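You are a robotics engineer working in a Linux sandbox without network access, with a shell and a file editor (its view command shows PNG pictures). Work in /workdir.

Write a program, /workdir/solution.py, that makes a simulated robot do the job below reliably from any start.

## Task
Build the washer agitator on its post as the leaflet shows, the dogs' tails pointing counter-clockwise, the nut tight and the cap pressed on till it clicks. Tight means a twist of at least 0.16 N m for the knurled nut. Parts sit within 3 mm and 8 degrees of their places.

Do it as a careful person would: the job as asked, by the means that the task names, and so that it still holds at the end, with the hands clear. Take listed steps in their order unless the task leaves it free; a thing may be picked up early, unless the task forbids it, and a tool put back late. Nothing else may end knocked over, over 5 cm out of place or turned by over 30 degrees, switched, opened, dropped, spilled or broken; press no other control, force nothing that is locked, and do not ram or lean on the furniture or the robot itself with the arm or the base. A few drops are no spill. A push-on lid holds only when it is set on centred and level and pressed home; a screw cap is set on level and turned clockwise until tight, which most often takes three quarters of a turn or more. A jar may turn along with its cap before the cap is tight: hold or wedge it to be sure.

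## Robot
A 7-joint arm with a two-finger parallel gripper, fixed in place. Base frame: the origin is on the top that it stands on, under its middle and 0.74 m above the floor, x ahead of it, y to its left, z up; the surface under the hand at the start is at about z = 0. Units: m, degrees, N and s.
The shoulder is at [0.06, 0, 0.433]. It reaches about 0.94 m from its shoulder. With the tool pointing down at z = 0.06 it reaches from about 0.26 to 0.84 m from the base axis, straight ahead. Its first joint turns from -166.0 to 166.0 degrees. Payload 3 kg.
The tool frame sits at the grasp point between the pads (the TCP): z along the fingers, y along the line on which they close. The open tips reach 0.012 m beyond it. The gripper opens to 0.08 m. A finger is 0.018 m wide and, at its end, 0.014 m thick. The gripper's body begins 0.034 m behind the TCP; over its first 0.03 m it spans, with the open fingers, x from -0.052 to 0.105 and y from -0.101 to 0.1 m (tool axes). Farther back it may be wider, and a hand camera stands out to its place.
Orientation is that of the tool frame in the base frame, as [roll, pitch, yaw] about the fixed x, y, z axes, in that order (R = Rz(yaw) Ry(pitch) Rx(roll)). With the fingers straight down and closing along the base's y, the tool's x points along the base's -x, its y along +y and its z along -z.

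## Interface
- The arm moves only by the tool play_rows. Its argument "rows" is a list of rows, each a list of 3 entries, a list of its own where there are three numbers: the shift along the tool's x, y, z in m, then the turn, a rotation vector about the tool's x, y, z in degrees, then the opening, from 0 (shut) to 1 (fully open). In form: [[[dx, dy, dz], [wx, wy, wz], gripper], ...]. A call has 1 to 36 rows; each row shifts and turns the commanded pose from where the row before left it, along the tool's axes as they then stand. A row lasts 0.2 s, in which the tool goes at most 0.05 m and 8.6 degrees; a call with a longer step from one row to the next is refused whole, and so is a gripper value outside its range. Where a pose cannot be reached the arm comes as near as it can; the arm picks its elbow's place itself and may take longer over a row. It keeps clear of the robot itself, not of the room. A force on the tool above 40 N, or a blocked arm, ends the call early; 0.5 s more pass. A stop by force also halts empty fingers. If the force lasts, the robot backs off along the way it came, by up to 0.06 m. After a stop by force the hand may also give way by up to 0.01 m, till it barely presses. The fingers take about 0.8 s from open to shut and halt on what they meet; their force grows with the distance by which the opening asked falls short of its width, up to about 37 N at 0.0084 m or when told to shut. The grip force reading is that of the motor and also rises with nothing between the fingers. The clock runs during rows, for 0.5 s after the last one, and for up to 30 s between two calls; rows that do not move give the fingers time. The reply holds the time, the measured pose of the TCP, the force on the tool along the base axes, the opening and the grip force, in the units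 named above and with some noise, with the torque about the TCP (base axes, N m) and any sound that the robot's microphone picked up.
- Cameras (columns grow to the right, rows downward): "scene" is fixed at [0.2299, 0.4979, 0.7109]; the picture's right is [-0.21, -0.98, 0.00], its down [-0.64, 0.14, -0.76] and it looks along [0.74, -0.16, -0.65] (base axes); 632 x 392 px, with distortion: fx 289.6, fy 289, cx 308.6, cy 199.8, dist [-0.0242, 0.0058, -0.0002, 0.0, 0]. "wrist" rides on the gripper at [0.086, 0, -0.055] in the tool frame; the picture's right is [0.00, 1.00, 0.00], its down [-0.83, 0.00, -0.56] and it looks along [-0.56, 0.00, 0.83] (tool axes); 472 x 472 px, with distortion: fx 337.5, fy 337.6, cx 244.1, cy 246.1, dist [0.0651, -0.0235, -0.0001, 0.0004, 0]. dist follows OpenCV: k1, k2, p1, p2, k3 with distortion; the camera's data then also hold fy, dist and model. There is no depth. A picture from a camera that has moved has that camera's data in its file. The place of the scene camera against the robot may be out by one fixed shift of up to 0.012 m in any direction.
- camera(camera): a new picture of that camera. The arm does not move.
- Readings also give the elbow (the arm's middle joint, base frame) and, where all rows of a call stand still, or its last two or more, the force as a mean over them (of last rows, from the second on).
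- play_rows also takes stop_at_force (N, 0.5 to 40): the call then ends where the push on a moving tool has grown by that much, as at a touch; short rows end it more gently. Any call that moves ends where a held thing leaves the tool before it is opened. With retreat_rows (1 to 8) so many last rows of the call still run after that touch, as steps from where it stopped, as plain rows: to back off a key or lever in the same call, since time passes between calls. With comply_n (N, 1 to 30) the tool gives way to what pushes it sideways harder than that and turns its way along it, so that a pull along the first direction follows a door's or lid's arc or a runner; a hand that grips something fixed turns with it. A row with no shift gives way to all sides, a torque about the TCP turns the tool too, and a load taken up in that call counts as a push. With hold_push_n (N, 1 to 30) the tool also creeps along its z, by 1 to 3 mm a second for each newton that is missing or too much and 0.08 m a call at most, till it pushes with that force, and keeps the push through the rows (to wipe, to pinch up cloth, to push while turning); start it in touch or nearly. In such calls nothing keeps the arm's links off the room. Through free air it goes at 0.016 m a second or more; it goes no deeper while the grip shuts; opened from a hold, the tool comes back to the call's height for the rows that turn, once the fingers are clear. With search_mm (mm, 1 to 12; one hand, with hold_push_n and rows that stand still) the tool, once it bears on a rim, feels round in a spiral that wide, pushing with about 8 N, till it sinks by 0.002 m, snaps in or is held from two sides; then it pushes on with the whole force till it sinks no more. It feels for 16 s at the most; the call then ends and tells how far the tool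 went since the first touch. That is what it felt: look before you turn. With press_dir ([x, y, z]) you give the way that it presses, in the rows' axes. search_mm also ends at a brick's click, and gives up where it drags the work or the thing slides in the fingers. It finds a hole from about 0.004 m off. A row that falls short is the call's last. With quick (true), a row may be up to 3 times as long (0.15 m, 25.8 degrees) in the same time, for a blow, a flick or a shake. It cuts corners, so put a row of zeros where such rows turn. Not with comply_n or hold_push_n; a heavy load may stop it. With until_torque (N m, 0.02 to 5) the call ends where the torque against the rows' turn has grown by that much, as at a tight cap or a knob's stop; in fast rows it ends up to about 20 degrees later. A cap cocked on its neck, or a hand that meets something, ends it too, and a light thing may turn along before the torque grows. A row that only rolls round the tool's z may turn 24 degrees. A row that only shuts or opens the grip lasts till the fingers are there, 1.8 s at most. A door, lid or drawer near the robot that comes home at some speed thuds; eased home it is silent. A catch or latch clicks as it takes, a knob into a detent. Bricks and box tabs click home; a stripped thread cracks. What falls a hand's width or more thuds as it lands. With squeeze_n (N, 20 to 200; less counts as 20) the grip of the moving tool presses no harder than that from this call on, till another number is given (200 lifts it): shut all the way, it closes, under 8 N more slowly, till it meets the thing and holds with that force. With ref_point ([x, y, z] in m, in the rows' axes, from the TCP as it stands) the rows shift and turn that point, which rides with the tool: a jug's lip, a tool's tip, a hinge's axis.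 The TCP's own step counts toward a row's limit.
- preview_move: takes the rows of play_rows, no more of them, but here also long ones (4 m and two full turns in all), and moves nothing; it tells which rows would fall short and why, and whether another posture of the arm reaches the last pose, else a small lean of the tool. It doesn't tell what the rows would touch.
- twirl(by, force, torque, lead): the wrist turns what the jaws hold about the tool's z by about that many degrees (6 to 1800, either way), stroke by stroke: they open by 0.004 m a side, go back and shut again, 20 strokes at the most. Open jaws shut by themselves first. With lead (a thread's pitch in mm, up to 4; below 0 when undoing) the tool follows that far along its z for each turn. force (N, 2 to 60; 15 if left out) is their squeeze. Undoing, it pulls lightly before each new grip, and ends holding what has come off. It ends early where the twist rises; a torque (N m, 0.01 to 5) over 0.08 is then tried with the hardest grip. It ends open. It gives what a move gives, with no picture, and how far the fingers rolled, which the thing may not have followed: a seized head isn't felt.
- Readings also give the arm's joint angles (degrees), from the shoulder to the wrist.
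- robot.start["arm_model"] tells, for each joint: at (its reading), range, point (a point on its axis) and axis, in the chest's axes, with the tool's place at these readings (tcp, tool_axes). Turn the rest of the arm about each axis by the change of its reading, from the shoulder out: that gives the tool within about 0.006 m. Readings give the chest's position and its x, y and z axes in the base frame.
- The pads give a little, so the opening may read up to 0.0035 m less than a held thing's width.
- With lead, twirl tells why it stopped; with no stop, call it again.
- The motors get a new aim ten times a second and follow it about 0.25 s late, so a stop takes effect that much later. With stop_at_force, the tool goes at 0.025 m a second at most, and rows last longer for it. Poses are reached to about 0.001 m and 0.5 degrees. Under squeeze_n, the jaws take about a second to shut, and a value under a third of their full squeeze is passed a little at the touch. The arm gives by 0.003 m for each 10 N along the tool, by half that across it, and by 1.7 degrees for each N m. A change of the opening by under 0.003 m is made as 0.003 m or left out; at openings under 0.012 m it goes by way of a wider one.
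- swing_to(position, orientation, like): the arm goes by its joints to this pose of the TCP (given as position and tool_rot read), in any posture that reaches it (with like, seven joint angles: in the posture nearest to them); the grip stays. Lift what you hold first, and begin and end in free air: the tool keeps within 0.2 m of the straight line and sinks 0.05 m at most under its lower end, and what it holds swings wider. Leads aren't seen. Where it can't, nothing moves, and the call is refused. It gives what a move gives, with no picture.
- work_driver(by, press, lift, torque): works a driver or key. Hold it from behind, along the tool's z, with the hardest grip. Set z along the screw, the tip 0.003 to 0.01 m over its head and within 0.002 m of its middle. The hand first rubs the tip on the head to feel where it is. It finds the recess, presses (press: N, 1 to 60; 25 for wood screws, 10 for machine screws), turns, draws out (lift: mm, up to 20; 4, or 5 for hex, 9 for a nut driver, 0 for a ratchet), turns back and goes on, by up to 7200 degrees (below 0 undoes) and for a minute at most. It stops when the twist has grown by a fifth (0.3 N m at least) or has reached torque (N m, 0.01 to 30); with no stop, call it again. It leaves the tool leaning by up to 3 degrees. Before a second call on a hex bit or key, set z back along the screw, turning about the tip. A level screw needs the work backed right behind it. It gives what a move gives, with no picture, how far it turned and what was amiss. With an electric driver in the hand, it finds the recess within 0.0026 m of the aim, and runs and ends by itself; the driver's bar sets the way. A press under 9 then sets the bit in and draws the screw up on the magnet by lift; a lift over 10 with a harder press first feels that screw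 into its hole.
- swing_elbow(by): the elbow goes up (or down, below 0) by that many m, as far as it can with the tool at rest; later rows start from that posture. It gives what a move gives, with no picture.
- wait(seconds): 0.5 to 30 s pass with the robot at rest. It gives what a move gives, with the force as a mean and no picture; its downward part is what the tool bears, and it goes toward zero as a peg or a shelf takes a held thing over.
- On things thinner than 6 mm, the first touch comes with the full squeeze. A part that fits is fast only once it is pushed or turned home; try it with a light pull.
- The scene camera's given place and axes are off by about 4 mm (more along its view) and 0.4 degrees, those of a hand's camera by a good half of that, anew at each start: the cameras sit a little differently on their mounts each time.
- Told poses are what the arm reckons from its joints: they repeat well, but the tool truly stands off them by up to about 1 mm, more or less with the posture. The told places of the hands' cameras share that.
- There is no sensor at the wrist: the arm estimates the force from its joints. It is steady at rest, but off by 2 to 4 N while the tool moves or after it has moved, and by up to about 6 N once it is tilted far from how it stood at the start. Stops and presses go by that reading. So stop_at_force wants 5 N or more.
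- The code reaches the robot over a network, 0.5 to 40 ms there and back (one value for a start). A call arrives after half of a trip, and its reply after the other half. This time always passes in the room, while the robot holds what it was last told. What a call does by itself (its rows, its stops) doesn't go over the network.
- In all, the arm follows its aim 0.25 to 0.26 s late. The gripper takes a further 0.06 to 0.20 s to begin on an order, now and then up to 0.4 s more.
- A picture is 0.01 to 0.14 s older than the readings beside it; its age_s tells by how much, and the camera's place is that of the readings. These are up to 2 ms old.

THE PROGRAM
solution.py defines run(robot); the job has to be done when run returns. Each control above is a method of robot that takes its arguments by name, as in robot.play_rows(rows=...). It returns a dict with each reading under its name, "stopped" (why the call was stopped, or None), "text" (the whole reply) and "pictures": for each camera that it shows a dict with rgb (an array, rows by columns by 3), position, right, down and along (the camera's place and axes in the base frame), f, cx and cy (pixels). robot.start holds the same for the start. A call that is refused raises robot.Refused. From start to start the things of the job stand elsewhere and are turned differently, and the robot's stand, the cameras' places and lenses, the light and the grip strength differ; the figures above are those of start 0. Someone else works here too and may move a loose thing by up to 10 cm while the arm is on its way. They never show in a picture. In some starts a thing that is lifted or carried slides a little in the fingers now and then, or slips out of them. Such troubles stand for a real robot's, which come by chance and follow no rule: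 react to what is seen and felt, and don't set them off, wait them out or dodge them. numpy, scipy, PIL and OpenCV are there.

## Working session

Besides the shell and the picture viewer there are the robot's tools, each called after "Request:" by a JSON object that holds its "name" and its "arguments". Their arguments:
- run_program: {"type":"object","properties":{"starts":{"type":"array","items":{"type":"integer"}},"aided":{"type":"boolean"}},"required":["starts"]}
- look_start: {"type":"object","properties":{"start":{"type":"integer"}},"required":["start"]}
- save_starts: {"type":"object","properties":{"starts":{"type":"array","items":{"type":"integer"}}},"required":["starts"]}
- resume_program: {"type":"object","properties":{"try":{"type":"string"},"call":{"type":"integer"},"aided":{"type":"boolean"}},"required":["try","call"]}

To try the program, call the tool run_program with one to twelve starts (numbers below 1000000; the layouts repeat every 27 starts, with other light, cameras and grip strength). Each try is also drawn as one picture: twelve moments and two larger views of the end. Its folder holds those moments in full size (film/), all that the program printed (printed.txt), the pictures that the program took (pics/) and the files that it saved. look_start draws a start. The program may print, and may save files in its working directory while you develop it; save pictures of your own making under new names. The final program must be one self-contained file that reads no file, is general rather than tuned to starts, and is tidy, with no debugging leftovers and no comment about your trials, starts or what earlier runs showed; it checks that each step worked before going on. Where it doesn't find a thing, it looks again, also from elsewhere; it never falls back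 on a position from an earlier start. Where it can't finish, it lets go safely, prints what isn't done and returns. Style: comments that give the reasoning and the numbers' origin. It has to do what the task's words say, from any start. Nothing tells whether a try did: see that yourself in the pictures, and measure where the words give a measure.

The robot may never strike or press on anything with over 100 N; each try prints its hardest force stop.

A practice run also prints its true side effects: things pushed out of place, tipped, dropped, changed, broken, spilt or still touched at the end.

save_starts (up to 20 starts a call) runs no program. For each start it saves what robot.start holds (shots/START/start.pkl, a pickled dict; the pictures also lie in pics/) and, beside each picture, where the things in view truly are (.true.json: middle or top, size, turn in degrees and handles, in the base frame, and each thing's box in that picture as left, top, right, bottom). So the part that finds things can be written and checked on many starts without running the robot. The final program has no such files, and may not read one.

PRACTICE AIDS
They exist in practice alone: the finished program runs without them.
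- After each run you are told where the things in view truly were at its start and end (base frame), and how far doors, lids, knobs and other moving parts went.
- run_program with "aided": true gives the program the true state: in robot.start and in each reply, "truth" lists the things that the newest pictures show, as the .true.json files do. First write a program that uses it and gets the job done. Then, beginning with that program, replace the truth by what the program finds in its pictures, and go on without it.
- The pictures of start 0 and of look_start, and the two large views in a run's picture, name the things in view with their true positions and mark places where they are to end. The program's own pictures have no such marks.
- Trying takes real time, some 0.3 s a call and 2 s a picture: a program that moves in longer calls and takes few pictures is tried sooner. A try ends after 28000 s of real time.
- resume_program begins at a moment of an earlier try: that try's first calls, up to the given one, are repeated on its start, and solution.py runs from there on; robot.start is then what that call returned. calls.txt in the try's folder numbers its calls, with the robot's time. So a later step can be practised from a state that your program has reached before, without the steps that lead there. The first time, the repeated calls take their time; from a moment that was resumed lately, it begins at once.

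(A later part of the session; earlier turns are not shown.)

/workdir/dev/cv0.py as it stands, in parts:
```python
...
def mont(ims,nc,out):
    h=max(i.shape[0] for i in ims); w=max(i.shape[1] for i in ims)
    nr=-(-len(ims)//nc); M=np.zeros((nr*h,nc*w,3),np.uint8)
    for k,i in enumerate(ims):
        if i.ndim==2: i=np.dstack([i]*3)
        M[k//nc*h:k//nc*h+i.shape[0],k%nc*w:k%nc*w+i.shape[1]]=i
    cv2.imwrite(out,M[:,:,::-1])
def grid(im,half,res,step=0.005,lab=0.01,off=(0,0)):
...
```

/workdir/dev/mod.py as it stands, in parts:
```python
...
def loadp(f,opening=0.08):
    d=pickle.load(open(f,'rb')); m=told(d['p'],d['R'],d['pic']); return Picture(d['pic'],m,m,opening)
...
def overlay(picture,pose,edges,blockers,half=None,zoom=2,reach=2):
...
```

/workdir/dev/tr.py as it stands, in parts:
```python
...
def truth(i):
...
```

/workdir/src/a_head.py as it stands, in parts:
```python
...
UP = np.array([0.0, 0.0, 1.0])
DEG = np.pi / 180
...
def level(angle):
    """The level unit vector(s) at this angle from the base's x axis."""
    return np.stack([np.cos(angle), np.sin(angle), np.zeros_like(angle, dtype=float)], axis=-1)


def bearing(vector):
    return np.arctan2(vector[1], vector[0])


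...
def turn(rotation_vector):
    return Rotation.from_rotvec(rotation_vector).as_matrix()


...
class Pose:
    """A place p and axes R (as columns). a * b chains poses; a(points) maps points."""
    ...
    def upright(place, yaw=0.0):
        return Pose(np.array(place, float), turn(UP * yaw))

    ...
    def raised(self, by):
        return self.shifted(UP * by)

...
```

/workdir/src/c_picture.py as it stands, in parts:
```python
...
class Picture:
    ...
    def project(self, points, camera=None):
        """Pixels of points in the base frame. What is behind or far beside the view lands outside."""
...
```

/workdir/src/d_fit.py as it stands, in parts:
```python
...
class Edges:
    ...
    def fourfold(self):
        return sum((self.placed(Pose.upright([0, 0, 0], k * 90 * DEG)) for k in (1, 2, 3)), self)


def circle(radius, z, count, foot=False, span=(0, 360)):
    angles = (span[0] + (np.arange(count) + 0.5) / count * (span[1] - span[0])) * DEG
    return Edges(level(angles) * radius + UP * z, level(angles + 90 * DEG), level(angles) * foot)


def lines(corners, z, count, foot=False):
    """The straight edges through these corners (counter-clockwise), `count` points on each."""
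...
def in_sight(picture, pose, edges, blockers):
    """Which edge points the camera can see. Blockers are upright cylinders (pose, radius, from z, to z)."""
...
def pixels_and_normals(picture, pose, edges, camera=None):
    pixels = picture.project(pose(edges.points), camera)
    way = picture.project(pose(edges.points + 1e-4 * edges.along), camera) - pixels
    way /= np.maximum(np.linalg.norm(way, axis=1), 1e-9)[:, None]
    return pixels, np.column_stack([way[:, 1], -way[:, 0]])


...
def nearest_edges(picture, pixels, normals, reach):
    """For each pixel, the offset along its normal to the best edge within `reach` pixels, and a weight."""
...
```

```bash
cd /workdir; cat dev/t3.py; cat dev/t1.py; cat dev/tr.py; cat dev/cv0.py | head -60; cat runs/010_start1/printed.txt
```

```text
from mod import *
from scipy.optimize import least_squares
D='../runs/005_start1/'
def shape_fit(P,make,x0,sig,blk=lambda pose:[],reaches=(6,4,3,2,2)):
    x0=np.array(x0,float); sig=np.array(sig,float); x=x0.copy()
    for reach in reaches:
        F=[]; e,pose,cams=make(x)
        for p,c in zip(P,cams):
            m=in_sight(p,pose,e,blk(pose)); px,n=pixels_and_normals(p,pose,e[m],c); o,w=nearest_edges(p,px,n,reach); F.append((m,px+o[:,None]*n,n,np.sqrt(w)))
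        def res(y):
            e,pose,cams=make(x0+y*sig)
            return np.concatenate([np.sum((p.project(pose(e.points[m]),c)-t)*n,1)*w for p,c,(m,t,n,w) in zip(P,cams,F)]+[y*0.3])
        r=least_squares(res,(x-x0)/sig,loss='cauchy',f_scale=0.2*reach); x=x0+r.x*sig
    print('med res',np.median(np.abs(r.fun)))
    return x
P=[loadp(D+f'post{k}.pkl') for k in range(6)]
def mk(x):
    h=x[9]
    e=lines([(h,-h),(h,h)],x[10],20).fourfold()+circle(x[11],x[12],72)+circle(x[13],x[14],72)
    d=Pose(x[:3],turn(x[3:6]))
    return e,Pose.upright([x[6],x[7],0],x[8]),[p.camera*d for p in P]
blk=lambda pose:[(pose,0.049,0,0.05),(pose,0.074,0,0.008),(pose,0.008,0,0.14)]
x=shape_fit(P,mk,[0,0,-0.0003,0,0,0]+[0.5397,0.030,0,0.084,0.003,0.075,0.008,0.049,0.05],[.002,.002,1e-6]+[.004]*3+[.002,.002,.02]+[.002]*6,blk); print(x*1000)
d=Pose(x[:3],turn(x[3:6])); e,pose,cams=mk(x)
for p in P: p.camera=p.camera*d
ims=[overlay(P[k],pose,e,blk(pose),zoom=1.3) for k in (0,1,3)]
def part(name,ks,c,circs,blk=lambda pose:[]):
    Q=[loadp(D+f'{name}{k}.pkl') for k in ks]
    for p in Q: p.camera=p.camera*d
    def mk(x):
        es=[circle(x[2+2*i],x[3+2*i],60,foot=len(cc)>2) for i,cc in enumerate(circs)]
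        return sum(es[1:],es[0]),Pose.upright([x[0],x[1],0]),[p.camera for p in Q]
    x=shape_fit(Q,mk,list(c)+[v for cc in circs for v in cc[:2]],[0.002]*(2+2*len(circs)),blk,(4,3,2,2)); print(name,(x*1000).round(2))
    e,pose,_=mk(x); ims.append(overlay(Q[1],pose,e,blk(pose),half=110,zoom=2))
part('cam',(0,1,2),(0.505,0.199),[(0.0385,0.004),(0.011,0.034)],lambda p:[(p,0.0105,0,0.033)])
part('keeper',(0,1,2),(0.597,-0.145),[(0.0375,0.003),(0.0175,0.015),(0.0116,0.015)],lambda p:[(p,0.017,0,0.014)])
part('ring',(1,2),(0.779,0.159),[(0.026,0.01),(0.012,0.01),(0.026,0,1)])
part('nut',(1,2),(0.696,0.0),[(0.013,0.02),(0.0063,0.02),(0.004,0.02),(0.013,0,1)])
part('cap',(0,1,2),(0.38,0.219),[(0.027,0.026),(0.027,0,1)])
part('auger',(0,1,2),(0.378,0.007),[(0.0049,0.074),(0.0195,0.082),(0.0215,0.082),(0.044,0.053),(0.0245,0.072)],lambda p:[(p,0.024,0.05,0.07)])
mont(ims[:3],3,'../tmp/m.png'); mont(ims[3:],3,'../tmp/m2.png')
from mod import *
ims=[]
for i in range(40):
    sc,w=startpics(i)
    pl,s=score_map([sc,w],LOOKS['base'],[0.4,0],0.8,0.005)
    r=np.hypot(pl[...,0]-.06,pl[...,1]); s*=(r>0.2)&(r<0.8)&(pl[...,0]>-0.1)
    pk=best_places(pl,s,2,0.1)
    print(i,[(round(a,2),b[:2].round(3).tolist()) for a,b in pk])
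    u,v=sc.project(pk[0][1]).astype(int); im=cv2.copyMakeBorder(sc.rgb.astype(np.uint8),60,60,60,60,0); ims.append(im[v:v+120,u:u+120])
mont(ims,10,'../tmp/m.png')
from cv0 import *
def truth(i):
    T={}
    import os
    for j in (i%27,i%27+27):
        if not os.path.exists(f'../shots/{j}'): continue
        for c in ('scene','wrist'):
            for t in json.load(open(f'../shots/{j}/pics/000_{c}.true.json'))['things']:
                n=t['name'].split()[-1]
                if not any(k==n and np.hypot(*(np.array(v[:2])-t['centre'][:2]))<0.005 for k,v in T.get('l',[])): T.setdefault('l',[]).append((n,np.array(t['centre']+[t['yaw']])))
    return T['l']
import numpy as np, cv2, json, pickle, glob
def loadpic(png):
    d=json.load(open(png[:-4]+'.json'))
    for k in ('position','right','down','along','dist'): d[k]=np.array(d[k],float)
    d['rgb']=cv2.imread(png)[:,:,::-1].copy(); return d
def KD(p): return np.array([[p['f'],0,p['cx']],[0,p['fy'],p['cy']],[0,0,1]]),np.array(p['dist'],float)
def RC(p): return np.array([p['right'],p['down'],p['along']]).T
def rays(p,uv):
    K,D=KD(p); n=cv2.undistortPoints(np.asarray(uv,float).reshape(-1,1,2),K,D).reshape(-1,2)
    d=np.c_[n,np.ones(len(n))]@RC(p).T; return d/np.linalg.norm(d,axis=1)[:,None]
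def onz(p,uv,z):
    d=rays(p,uv); return p['position']+d*((z-p['position'][2])/d[:,2])[:,None]
def proj(p,X):
    X=np.asarray(X,float); c=(X.reshape(-1,3)-p['position'])@RC(p); x=c[:,0]/c[:,2]; y=c[:,1]/c[:,2]
    k1,k2,p1,p2,k3=p['dist']; r2=x*x+y*y; s=1+k1*r2+k2*r2*r2+k3*r2**3
    u=x*s+2*p1*x*y+p2*(r2+2*x*x); v=y*s+p1*(r2+2*y*y)+2*p2*x*y
    return np.c_[p['f']*u+p['cx'],p['fy']*v+p['cy']].reshape(X.shape[:-1]+(2,))
def warp(p,c,ex,ey,half,res):
    n=int(round(half/res)); t=np.arange(-n,n+1)*res
    X=np.asarray(c,float)+t[None,:,None]*np.asarray(ex,float)+t[:,None,None]*np.asarray(ey,float)
    uv=proj(p,X).astype(np.float32)
    return cv2.remap(p['rgb'],uv[...,0],uv[...,1],cv2.INTER_CUBIC)
def tri(ps,uvs):
    A=np.zeros((3,3));b=np.zeros(3)
    for p,uv in zip(ps,uvs):
        d=rays(p,[uv])[0]; M=np.eye(3)-np.outer(d,d); A+=M; b+=M@p['position']
    return np.linalg.solve(A,b)
def mont(ims,nc,out):
    h=max(i.shape[0] for i in ims); w=max(i.shape[1] for i in ims)
    nr=-(-len(ims)//nc); M=np.zeros((nr*h,nc*w,3),np.uint8)
    for k,i in enumerate(ims):
        if i.ndim==2: i=np.dstack([i]*3)
        M[k//nc*h:k//nc*h+i.shape[0],k%nc*w:k%nc*w+i.shape[1]]=i
    cv2.imwrite(out,M[:,:,::-1])
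def grid(im,half,res,step=0.005,lab=0.01,off=(0,0)):
    im=im.copy(); n=int(round(half/res)); ov=im.copy()
    for k in range(-int(half/step),int(half/step)+1):
        i=int(round(n+k*step/res)); big=abs(k*step/lab-round(k*step/lab))<1e-6
        c=(255,0,0) if big else (0,255,255)
        cv2.line(ov,(i,0),(i,2*n),c,1); cv2.line(ov,(0,i),(2*n,i),c,1)
    im=cv2.addWeighted(im,0.72,ov,0.28,0)
    for k in range(-int(half/lab),int(half/lab)+1):
        i=int(round(n+k*lab/res))
        cv2.putText(im,f'{k*lab*1000+off[0]:.0f}',(i+1,12),0,0.4,(255,0,0),1); cv2.putText(im,f'{-k*lab*1000+off[1]:.0f}',(1,i-2),0,0.4,(255,0,0),1)
    return im
Pose(p=array([ 0.0859, -0.0008, -0.0546]), R=array([[-0.0006, -0.8258, -0.564 ],
       [ 1.    , -0.0002, -0.0008],
       [ 0.0006, -0.564 ,  0.8258]]))
[ -4.  31.   7. 113.  -2.  71.   4.] [  3.  31.   0. 113.   2.  71.   2.] [-0.5  0.  -0.2] 2.5
[ -4.  15.   8. 109.   0.  91.   4.] [  3.  15.   0. 109.   2.  91.   2.] [-0.3  0.6  0.3] 4.7
[ 1. 42.  8. 91. -0. 82.  9.] [ 8. 42.  0. 90.  4. 83.  6.] [-0.2  0.6  0. ] 7.0
[-6. 41.  4. 92. -4. 82. -0.] [-3. 41. -0. 92. -1. 82. -2.] [-0.3 -0.3 -0.3] 9.0
[-10.  20.   6. 134.  53.  42.  40.] [ -5.  20.   1. 134.  55.  44.  38.] [ 0.1 -0.2 -0.4] 14.0
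there is no clear way for the arm
[-10.  20.   6. 134.  53.  42.  40.] [  10.   25.   -4.  155.    3.  -33. -177.] [ 0.1 -0.2 -0.4] 14.0
[  -6.   -5.   -2.  152.  -71.   -5. -116.] [ -16.   -5.    7.  152.  -70.   -6. -116.] [-0.1 -0.1  1.8] 26.6
[ -13.   10.   20.  146. -147.   13.  -29.] [  13.   10.   -4.  145. -153.   11.  -19.] [-0.1 -0.3  1.6] 29.2
[ -5.  22.  17. 132. -56.  52. -33.] [ 13.  21.  -1. 132. -50.  47. -37.] [-0.1  0.5  2.1] 33.4
[-35.  20.  30. 140. -24.  24. -75.] [ -2.  17.   0. 141.   0.  22. -92.] [0.7 0.  1.8] 35.9
[-14.  12.  16. 150. -10.  18.  11.] [  4.  12.   0. 150.   0.  18.   4.] [-0.  -0.3  1.6] 40.0
[ -5.  26.   5. 148. -20.   6.  19.] [  4.  26.   0. 148.   0.   6.   4.] [-0.3 -0.5  1.8] 41.8
[-12. -27.  19. 166.  14.  40.  -5.] [  5. -26.   0. 167.  -0.  39.   5.] [-0.1 -0.2  1.4] 44.1
[  6.  31.   5. 135. -10.  14. 110.] [ 13.  31.   0. 135.   0.  14. 103.] [-0.4  0.4  1.3] 48.3
[ -37.   47.   37.  118.  -53.   34. -142.] [   3.   37.    0.  122.    0.   21. -177.] [0.4 0.6 1.3] 62.1
```

View /workdir/start0/pics/000_scene.png

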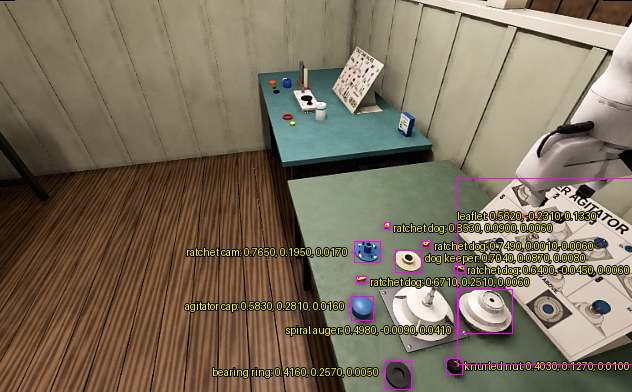

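```bash
cd /workdir/dev; cat > t4.py <<'EOF'
from mod import *
from scipy.optimize import least_squares
D='../runs/010_start1/'
def shape_fit(P,make,x0,sig,blk=lambda pose:[],reaches=(6,4,3,2,2)):
    x0=np.array(x0,float); sig=np.array(sig,float); x=x0.copy()
    for reach in reaches:
        F=[]; e,pose,cams=make(x)
        for p,c in zip(P,cams):
            m=in_sight(p,pose,e,blk(pose)); px,n=pixels_and_normals(p,pose,e[m],c); o,w=nearest_edges(p,px,n,reach); F.append((m,px+o[:,None]*n,n,np.sqrt(w)))
        def res(y):
            e,pose,cams=make(x0+y*sig)
            return np.concatenate([np.sum((p.project(pose(e.points[m]),c)-t)*n,1)*w for p,c,(m,t,n,w) in zip(P,cams,F)]+[y*0.3])
        r=least_squares(res,(x-x0)/sig,loss='cauchy',f_scale=0.2*reach); x=x0+r.x*sig
    print('med res',np.median(np.abs(r.fun)))
    return x
if __name__=='__main__':
    P=[loadp(D+f'b{k}.pkl') for k in range(15) if k!=5]
    def mk(x):
        h=x[9]
        e=lines([(h,-h),(h,h)],x[10],20).fourfold()+circle(x[11],x[12],72)+circle(x[13],x[14],72)
        d=Pose(x[:3],turn(x[3:6]))
        return e,Pose.upright([x[6],x[7],0],x[8]),[p.camera*d for p in P]
    blk=lambda pose:[(pose,0.049,0,0.05),(pose,0.074,0,0.008),(pose,0.008,0,0.14)]
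    x=shape_fit(P,mk,[0,0,0,0,0,0]+[0.5397,0.030,0,0.084,0.003,0.075,0.008,0.049,0.05],[.002,.002,.003]+[.004]*3+[.002,.002,.02]+[.002]*6,blk); print(x*1000)
    d=Pose(x[:3],turn(x[3:6])); e,pose,cams=mk(x)
    for p in P: p.camera=p.camera*d
    ims=[overlay(p,pose,e,blk(pose),zoom=1) for p in P]
    mont(ims[:12],4,'../tmp/m.png')
EOF
python3 t4.py
```

```text
med res 0.18527848390929905
[ -0.0204   1.8056  -5.4769  -0.1588  -0.5058  -3.1623 540.5472  29.6015  -0.1576  84.6181   4.4839  76.1588   9.3738  49.1457  50.3966]
```

View /workdir/tmp/m.png

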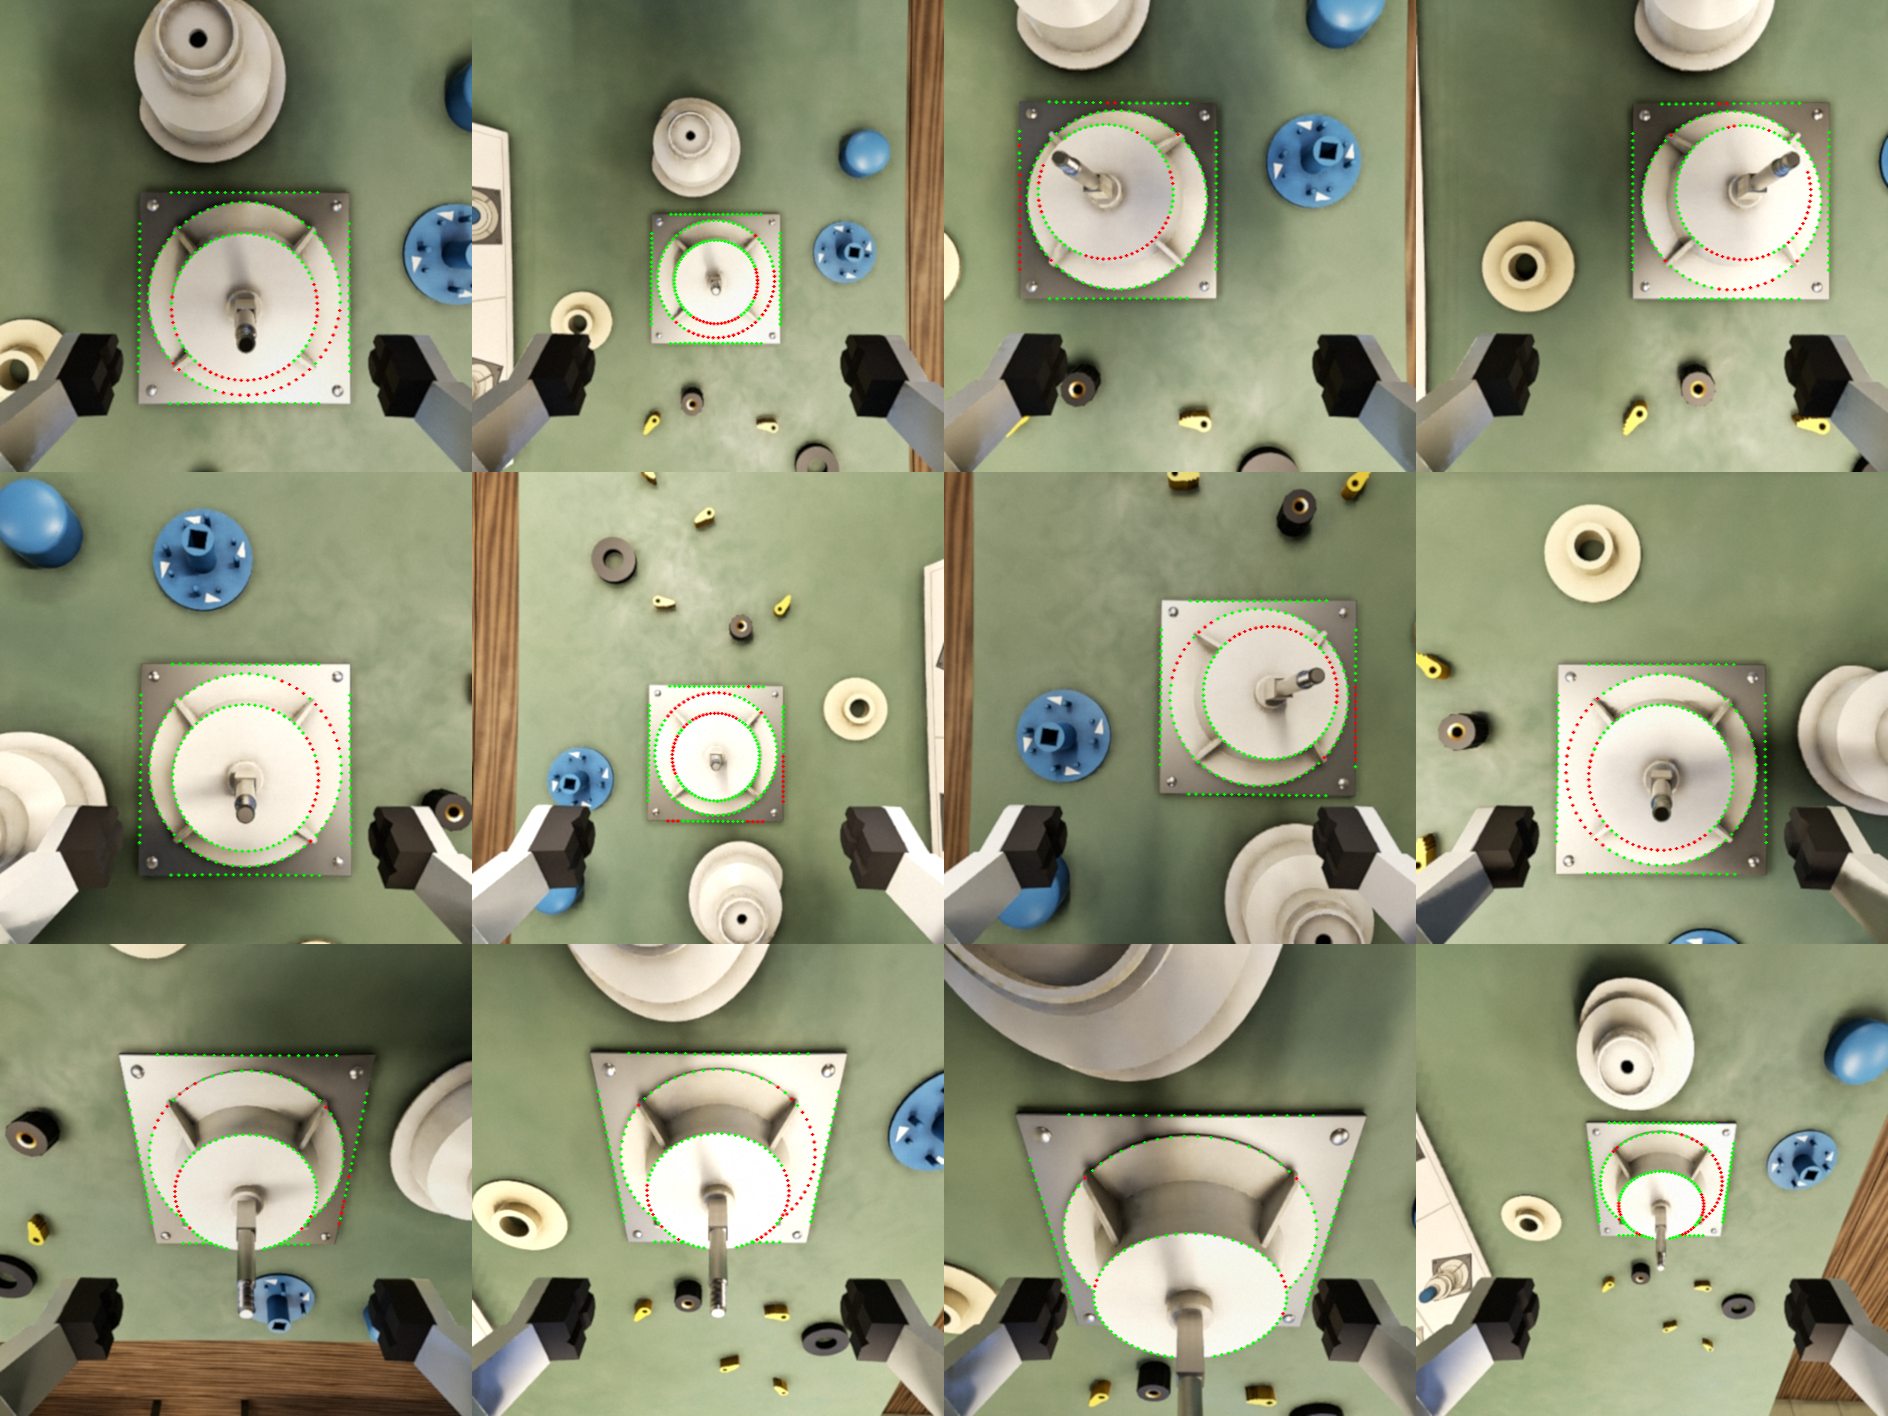

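```bash
cd /workdir/dev; cat > t5.py <<'EOF'
from t4 import *
D5='../runs/005_start1/'
P=[loadp(D+f'b{k}.pkl') for k in range(15) if k!=5]+[loadp(D5+f'post{k}.pkl') for k in range(6)]
def mk(x):
    h=x[9]
    e=lines([(h,-h),(h,h)],x[10],20).fourfold()+circle(x[11],x[12],72)+circle(x[13],x[14],72)
    d=Pose(x[:3],turn(x[3:6]))
    return e,Pose.upright([x[6],x[7],0],x[8]),[p.camera*d for p in P]
blk=lambda pose:[(pose,0.049,0,0.05),(pose,0.074,0,0.008),(pose,0.008,0,0.14)]
x=shape_fit(P,mk,[0,0.0018,-0.005,0,0,-0.003]+[0.5405,0.0296,0,0.085,0.004,0.076,0.01,0.049,0.05],[.002,.002,.003]+[.004]*3+[.002,.002,.02]+[.002]*6,blk); print(x*1000)
d=Pose(x[:3],turn(x[3:6])); pickle.dump(x,open('../tmp/cal1.pkl','wb'))
ims=[]
for n,c in truth(1): print(n,c)
def part(name,ks,c,circs,blk=lambda pose:[],half=110):
    Q=[loadp(D5+f'{name}{k}.pkl') for k in ks]
    for p in Q: p.camera=p.camera*d
    def mk(x):
        es=[circle(x[2+2*i],x[3+2*i],60,foot=len(cc)>2) for i,cc in enumerate(circs)]
        return sum(es[1:],es[0]),Pose.upright([x[0],x[1],0]),[p.camera for p in Q]
    x=shape_fit(Q,mk,list(c)+[v for cc in circs for v in cc[:2]],[0.002]*(2+2*len(circs)),blk,(5,4,3,2,2)); print(name,(x*1000).round(2))
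    e,pose,_=mk(x); ims.append(overlay(Q[1],pose,e,blk(pose),half=half,zoom=220/half))
part('cam',(0,1,2),(0.505,0.199),[(0.0385,0.004),(0.011,0.034)],lambda p:[(p,0.0105,0,0.033)])
part('keeper',(0,1,2),(0.597,-0.145),[(0.0375,0.003),(0.0175,0.015),(0.0116,0.015)],lambda p:[(p,0.017,0,0.014)])
part('ring',(1,2),(0.779,0.159),[(0.026,0.01),(0.012,0.01),(0.026,0,1)])
part('nut',(1,2),(0.696,0.0),[(0.013,0.02),(0.0063,0.02),(0.004,0.02),(0.013,0,1)],half=55)
part('cap',(0,1,2),(0.38,0.219),[(0.027,0.026),(0.027,0,1)])
part('auger',(0,1,2),(0.378,0.007),[(0.0049,0.074),(0.0195,0.082),(0.0215,0.082),(0.044,0.053),(0.0245,0.072)],lambda p:[(p,0.024,0.05,0.07)])
mont(ims,3,'../tmp/m.png')
EOF
python3 t5.py
```

```text
med res 0.18013299596928906
[ -0.0807   1.8856  -6.0479   0.0715  -0.3876  -3.0858 540.5143  29.6006  -0.3728  84.7306   4.7669  76.2624   9.6112  49.221   50.6842]
ring [0.779 0.159 0.005 9.   ]
cam [ 0.505  0.199  0.017 -9.   ]
dog [  0.887   0.116   0.006 137.   ]
dog [   0.728    0.096    0.006 -177.   ]
dog [ 0.831  0.047  0.006 39.   ]
dog [   0.725   -0.052    0.006 -120.   ]
keeper [ 0.597 -0.145  0.008 66.   ]
auger [   0.378    0.007    0.041 -111.   ]
nut [  0.696   0.      0.01  126.   ]
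cap [   0.38     0.219    0.016 -161.   ]
leaflet [   0.565   -0.328    0.133 -178.   ]
med res 0.2685287678839506
cam [505.51 198.6   40.04   5.03  11.57  34.97]
med res 0.22373468218535136
keeper [ 596.99 -145.1    39.11    4.07   18.06   15.9    11.78   15.95]
med res 0.14835164977270276
ring [778.82 158.56  26.96  10.45  12.63  10.32  27.03   0.78]
med res 0.13650485588209296
nut [696.01   0.24  13.51  20.52   6.68  20.78   3.91  20.26  13.74   0.86]
med res 0.24034203405516052
cap [380.81 218.92  27.43  24.18  27.89   1.06]
med res 0.164771116019431
auger [376.82   5.35   7.59  71.82  20.6   80.99  22.47  82.74  43.77  52.89  23.95  76.65]
```

```bash
cd /workdir; python3 -c "
import json
for i in (0,1,2,3):
  for t in json.load(open(f'shots/{i}/pics/000_scene.true.json'))['things']: 
    if i==0 or 'dog' not in t['name']: print(i,{k:v for k,v in t.items() if k!='box'})
" | head -40
```

```text
0 {'name': 'bearing ring', 'centre': [0.416, 0.257, 0.005], 'size': [0.052, 0.052, 0.01], 'yaw': -115.0, 'tilt': 0, 'foot_top_z': [0.0, 0.01]}
0 {'name': 'ratchet cam', 'centre': [0.765, 0.195, 0.017], 'size': [0.077, 0.077, 0.034], 'yaw': -174.0, 'tilt': 0, 'foot_top_z': [0.0, 0.034]}
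0 {'name': 'ratchet dog', 'centre': [0.671, 0.251, 0.006], 'size': [0.012, 0.026, 0.012], 'yaw': -178.0, 'tilt': 0, 'foot_top_z': [0.0, 0.012]}
0 {'name': 'ratchet dog', 'centre': [0.853, 0.09, 0.006], 'size': [0.012, 0.026, 0.012], 'yaw': -122.0, 'tilt': 0, 'foot_top_z': [0.0, 0.012]}
0 {'name': 'ratchet dog', 'centre': [0.64, -0.045, 0.006], 'size': [0.012, 0.026, 0.012], 'yaw': -23.0, 'tilt': 0, 'foot_top_z': [0.0, 0.012]}
0 {'name': 'ratchet dog', 'centre': [0.749, 0.001, 0.006], 'size': [0.012, 0.026, 0.012], 'yaw': -150.0, 'tilt': 0, 'foot_top_z': [0.0, 0.012]}
0 {'name': 'dog keeper', 'centre': [0.704, 0.087, 0.008], 'size': [0.075, 0.075, 0.015], 'yaw': 168.0, 'tilt': 0, 'foot_top_z': [0.0, 0.015]}
0 {'name': 'spiral auger', 'centre': [0.498, -0.009, 0.041], 'size': [0.105, 0.116, 0.082], 'yaw': -81.0, 'tilt': 0, 'foot_top_z': [0.0, 0.082]}
0 {'name': 'knurled nut', 'centre': [0.403, 0.127, 0.01], 'size': [0.027, 0.027, 0.02], 'yaw': 107.0, 'tilt': 0, 'foot_top_z': [0.0, 0.02]}
0 {'name': 'agitator cap', 'centre': [0.583, 0.281, 0.016], 'size': [0.054, 0.054, 0.031], 'yaw': -100.0, 'tilt': 0, 'foot_top_z': [0.0, 0.031]}
0 {'name': 'leaflet', 'centre': [0.562, -0.231, 0.133], 'size': [0.42, 0.193, 0.265], 'yaw': -178.0, 'tilt': 0, 'foot_top_z': [0.0, 0.265]}
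1 {'name': 'bearing ring', 'centre': [0.779, 0.159, 0.005], 'size': [0.052, 0.052, 0.01], 'yaw': 9.0, 'tilt': 0, 'foot_top_z': [0.0, 0.01]}
1 {'name': 'ratchet cam', 'centre': [0.505, 0.199, 0.017], 'size': [0.077, 0.077, 0.034], 'yaw': -9.0, 'tilt': 0, 'foot_top_z': [0.0, 0.034]}
1 {'name': 'spiral auger', 'centre': [0.378, 0.007, 0.041], 'size': [0.105, 0.116, 0.082], 'yaw': -111.0, 'tilt': 0, 'foot_top_z': [0.0, 0.082]}
1 {'name': 'knurled nut', 'centre': [0.696, 0.0, 0.01], 'size': [0.027, 0.027, 0.02], 'yaw': 126.0, 'tilt': 0, 'foot_top_z': [0.0, 0.02]}
1 {'name': 'agitator cap', 'centre': [0.38, 0.219, 0.016], 'size': [0.054, 0.054, 0.031], 'yaw': -161.0, 'tilt': 0, 'foot_top_z': [0.0, 0.031]}
1 {'name': 'leaflet', 'centre': [0.565, -0.328, 0.133], 'size': [0.42, 0.193, 0.265], 'yaw': -178.0, 'tilt': 0, 'foot_top_z': [0.0, 0.265]}
2 {'name': 'bearing ring', 'centre': [0.703, 0.193, 0.005], 'size': [0.052, 0.052, 0.01], 'yaw': -116.0, 'tilt': 0, 'foot_top_z': [0.0, 0.01]}
2 {'name': 'ratchet cam', 'centre': [0.379, 0.115, 0.017], 'size': [0.077, 0.077, 0.034], 'yaw': 87.0, 'tilt': 0, 'foot_top_z': [0.0, 0.034]}
2 {'name': 'spiral auger', 'centre': [0.639, 0.306, 0.041], 'size': [0.105, 0.116, 0.082], 'yaw': -152.0, 'tilt': 0, 'foot_top_z': [0.0, 0.082]}
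2 {'name': 'knurled nut', 'centre': [0.581, 0.454, 0.01], 'size': [0.027, 0.027, 0.02], 'yaw': -136.0, 'tilt': 0, 'foot_top_z': [0.0, 0.02]}
2 {'name': 'agitator cap', 'centre': [0.822, 0.373, 0.016], 'size': [0.054, 0.054, 0.031], 'yaw': 143.0, 'tilt': 0, 'foot_top_z': [0.0, 0.031]}
3 {'name': 'bearing ring', 'centre': [0.342, 0.364, 0.005], 'size': [0.052, 0.052, 0.01], 'yaw': 123.0, 'tilt': 0, 'foot_top_z': [0.0, 0.01]}
3 {'name': 'ratchet cam', 'centre': [0.486, 0.446, 0.017], 'size': [0.077, 0.077, 0.034], 'yaw': -85.0, 'tilt': 0, 'foot_top_z': [0.0, 0.034]}
3 {'name': 'spiral auger', 'centre': [0.309, 0.13, 0.041], 'size': [0.105, 0.116, 0.082], 'yaw': -19.0, 'tilt': 0, 'foot_top_z': [0.0, 0.082]}
3 {'name': 'knurled nut', 'centre': [0.298, 0.312, 0.01], 'size': [0.027, 0.027, 0.02], 'yaw': -110.0, 'tilt': 0, 'foot_top_z': [0.0, 0.02]}
3 {'name': 'agitator cap', 'centre': [0.202, 0.288, 0.016], 'size': [0.054, 0.054, 0.031], 'yaw': -132.0, 'tilt': 0, 'foot_top_z': [0.0, 0.031]}
```

```bash
cd /workdir/dev; cat > t6.py <<'EOF'
from t4 import *
D5='../runs/005_start1/'
x=pickle.load(open('../tmp/cal1.pkl','rb')); d=Pose(x[:3],turn(x[3:6]))
def L(f):
    p=loadp(f); p.camera=(p.camera*d).raised(-0.0007); return p
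def rect(p,c,ex,ey,half,res,off=(0,0),g=True):
    n=int(round(half/res)); t=np.arange(-n,n+1)*res
    X=np.asarray(c,float)+t[None,:,None]*np.asarray(ex,float)-t[:,None,None]*np.asarray(ey,float)
    uv=p.project(X).astype(np.float32)
    im=np.clip(cv2.remap(p.rgb,uv[...,0],uv[...,1],cv2.INTER_CUBIC),0,255).astype(np.uint8)
    return grid(im,half,res,off=off) if g else im
if __name__=='__main__':
    ims=[]
    yaw=-9*DEG
    for k,z in ((1,0.004),(1,0.016),(2,0.016)):
        ims.append(rect(L(D5+f'cam{k}.pkl'),[0.5055,0.1986,z],level(yaw),level(yaw+90*DEG),0.042,0.00014))
    for k in (0,1,2):
        p=L(D5+f'dog{k}.pkl'); print(p.camera.p)
        yaw=-177*DEG
        ims.append(rect(p,np.array([0.728,0.096,0.012]),level(yaw),level(yaw+90*DEG),0.021,0.00007))
    mont(ims,3,'../tmp/m.png')
EOF
python3 t6.py
```

```text
[ 0.6975 -0.0428  0.2838]
[ 0.6491 -0.0506  0.1152]
[0.6866 0.0416 0.0921]
```

View /workdir/tmp/m.png

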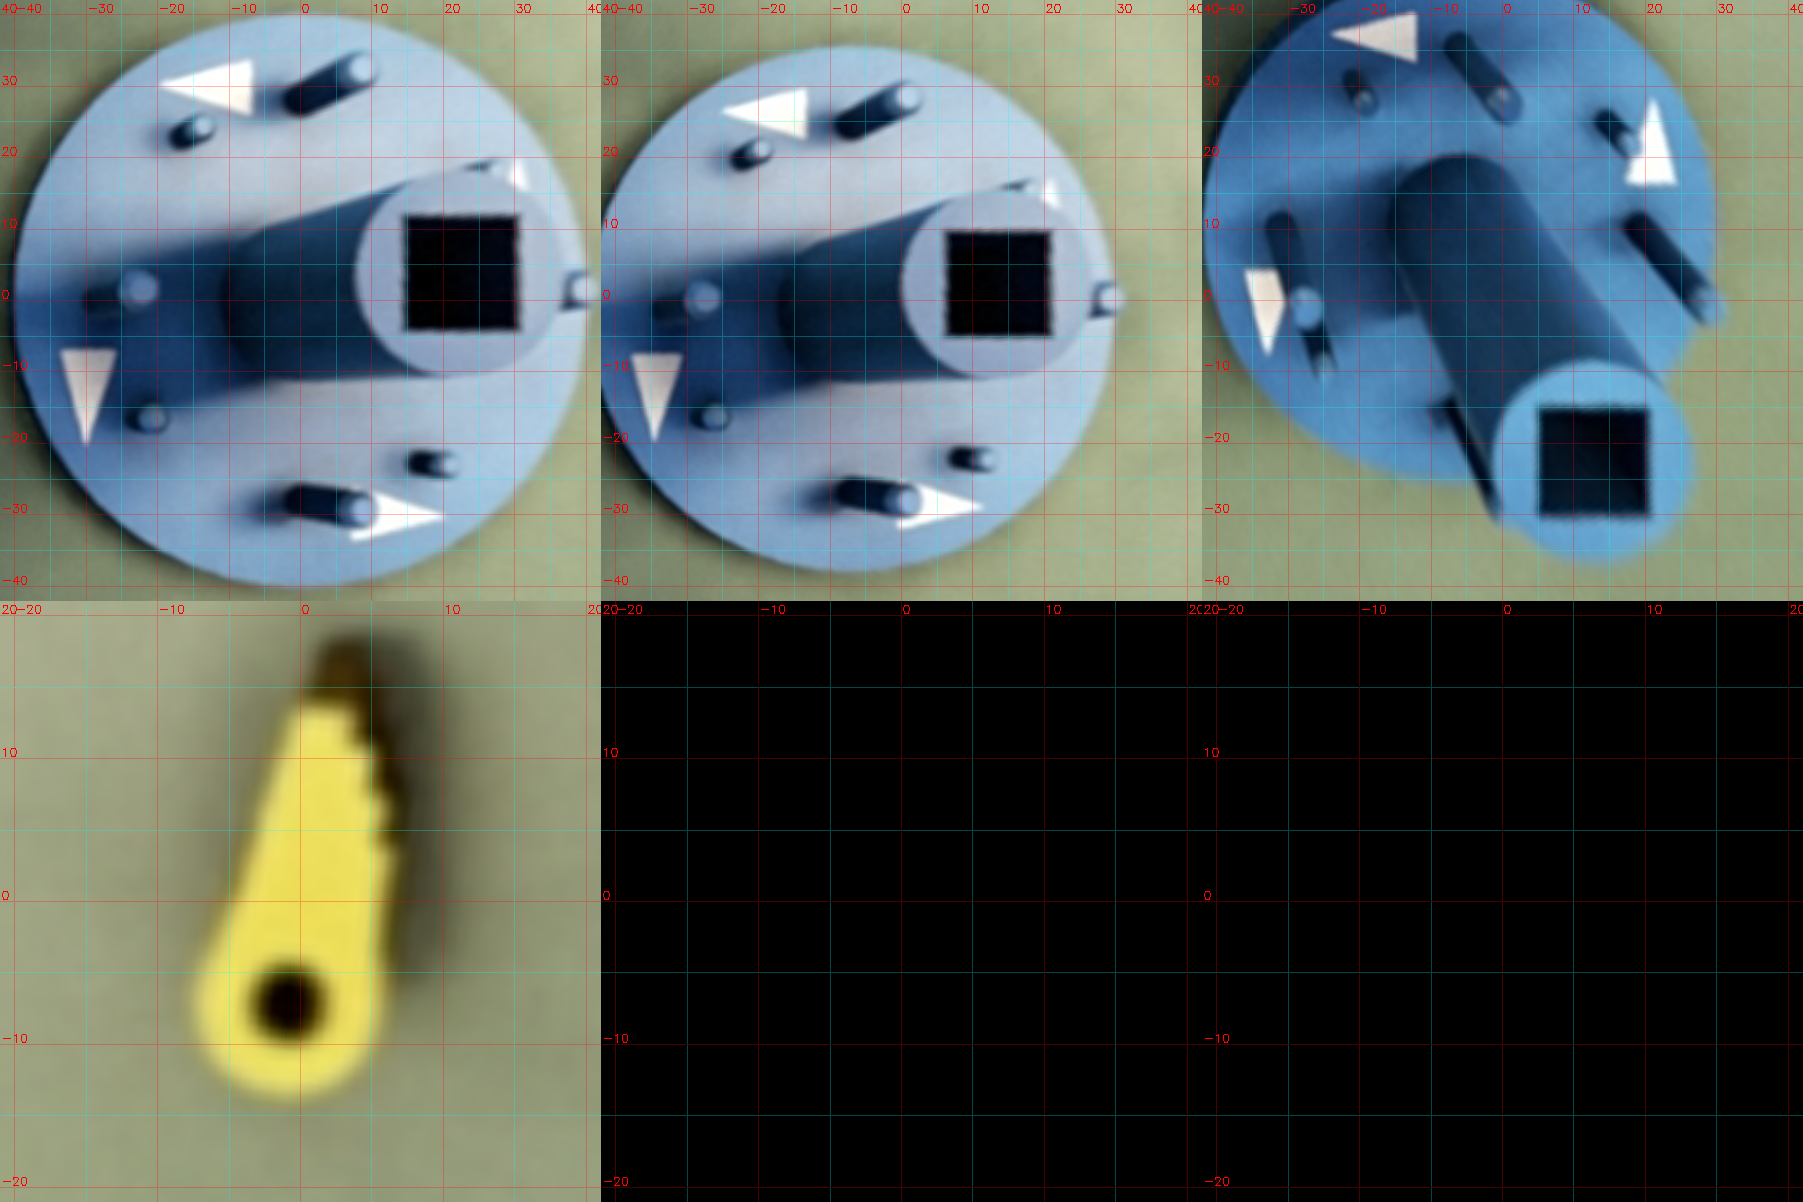

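```bash
cd /workdir/dev; cat > t7.py <<'EOF'
from t6 import *
ims=[]
for k in (1,2):
    p=L(D5+f'dog{k}.pkl'); yaw=-120*DEG
    ims.append(rect(p,np.array([0.725,-0.052,0.012])-0.007*level(yaw+90*DEG)-0.0007*level(yaw)+0.005*level(yaw+90*DEG),level(yaw),level(yaw+90*DEG),0.021,0.00007,off=(0,5)))
B=np.array([0.5405,0.0296,0])
for f in (D+'b11.pkl',D+'b10.pkl',D5+'post3.pkl',D5+'post4.pkl'):
    p=L(f); a=bearing(B-p.camera.p); print(f,p.camera.p,a/DEG)
    ims.append(rect(p,B+UP*0.10,level(a-90*DEG),UP,0.06,0.0002,off=(0,100)))
mont(ims,3,'../tmp/m.png')
EOF
python3 t7.py
```

```text
../runs/010_start1/b11.pkl [0.3918 0.0286 0.1614] 0.3773919168261071
../runs/010_start1/b10.pkl [0.4021 0.0288 0.2416] 0.32255460978407025
../runs/005_start1/post3.pkl [0.4519 0.1189 0.2076] -45.24795715574842
../runs/005_start1/post4.pkl [ 0.4396 -0.0703  0.1828] 44.71279221507339
```

View /workdir/tmp/m.png

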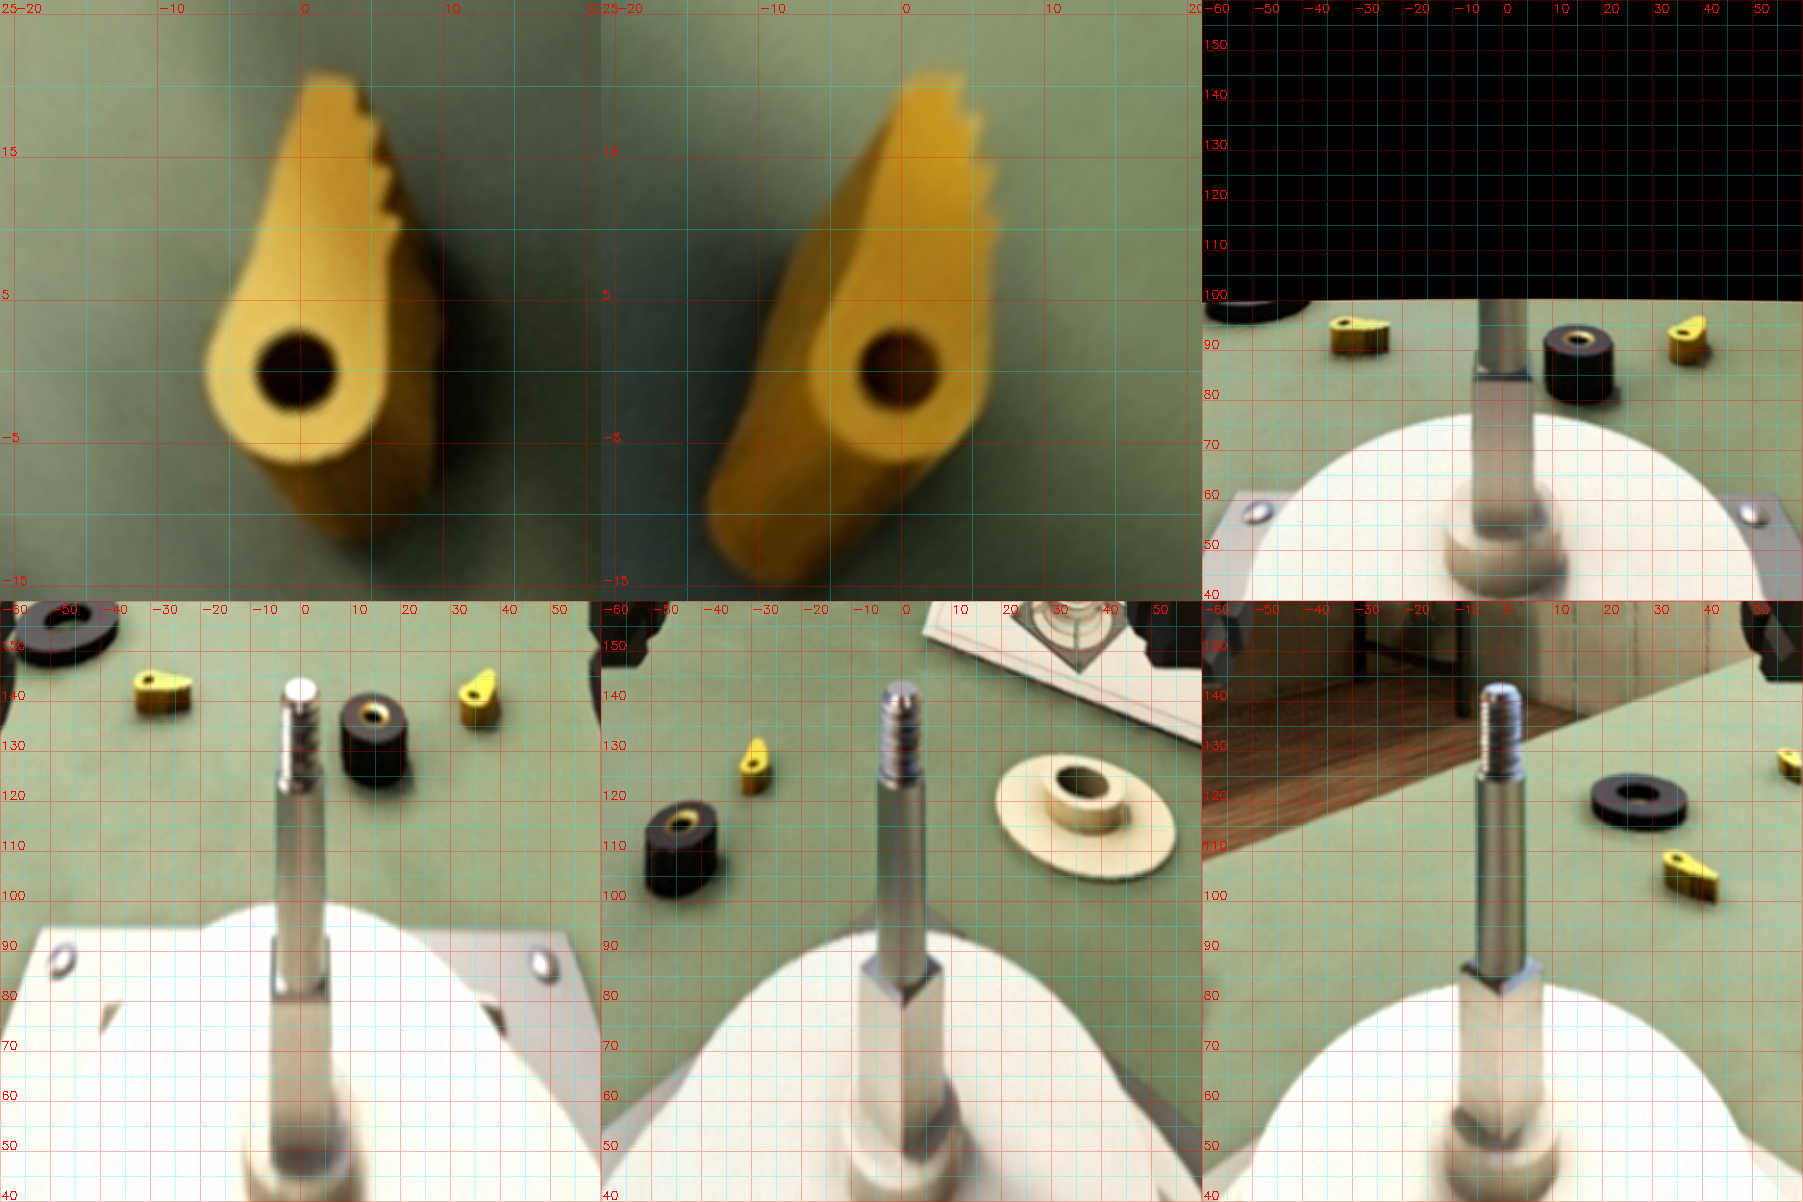

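```bash
cd /workdir/dev; cat > t8.py <<'EOF'
from t6 import *
ims=[]
A=np.array([0.3765,0.0052,0])
for k in (0,1,2):
    p=L(D5+f'auger{k}.pkl'); print(p.camera.p)
    ims.append(cv2.resize(p.rgb.astype(np.uint8),(600,600),interpolation=cv2.INTER_CUBIC))
for k in (0,1,2):
    p=L(D5+f'auger{k}.pkl')
    ims.append(rect(p,A+UP*0.082,level(0.),level(90*DEG),0.036,0.00012))
mont(ims,3,'../tmp/m.png')
EOF
python3 t8.py
```

```text
[0.3807 0.0064 0.2365]
[0.2702 0.0063 0.2039]
[0.328  0.146  0.1691]
```

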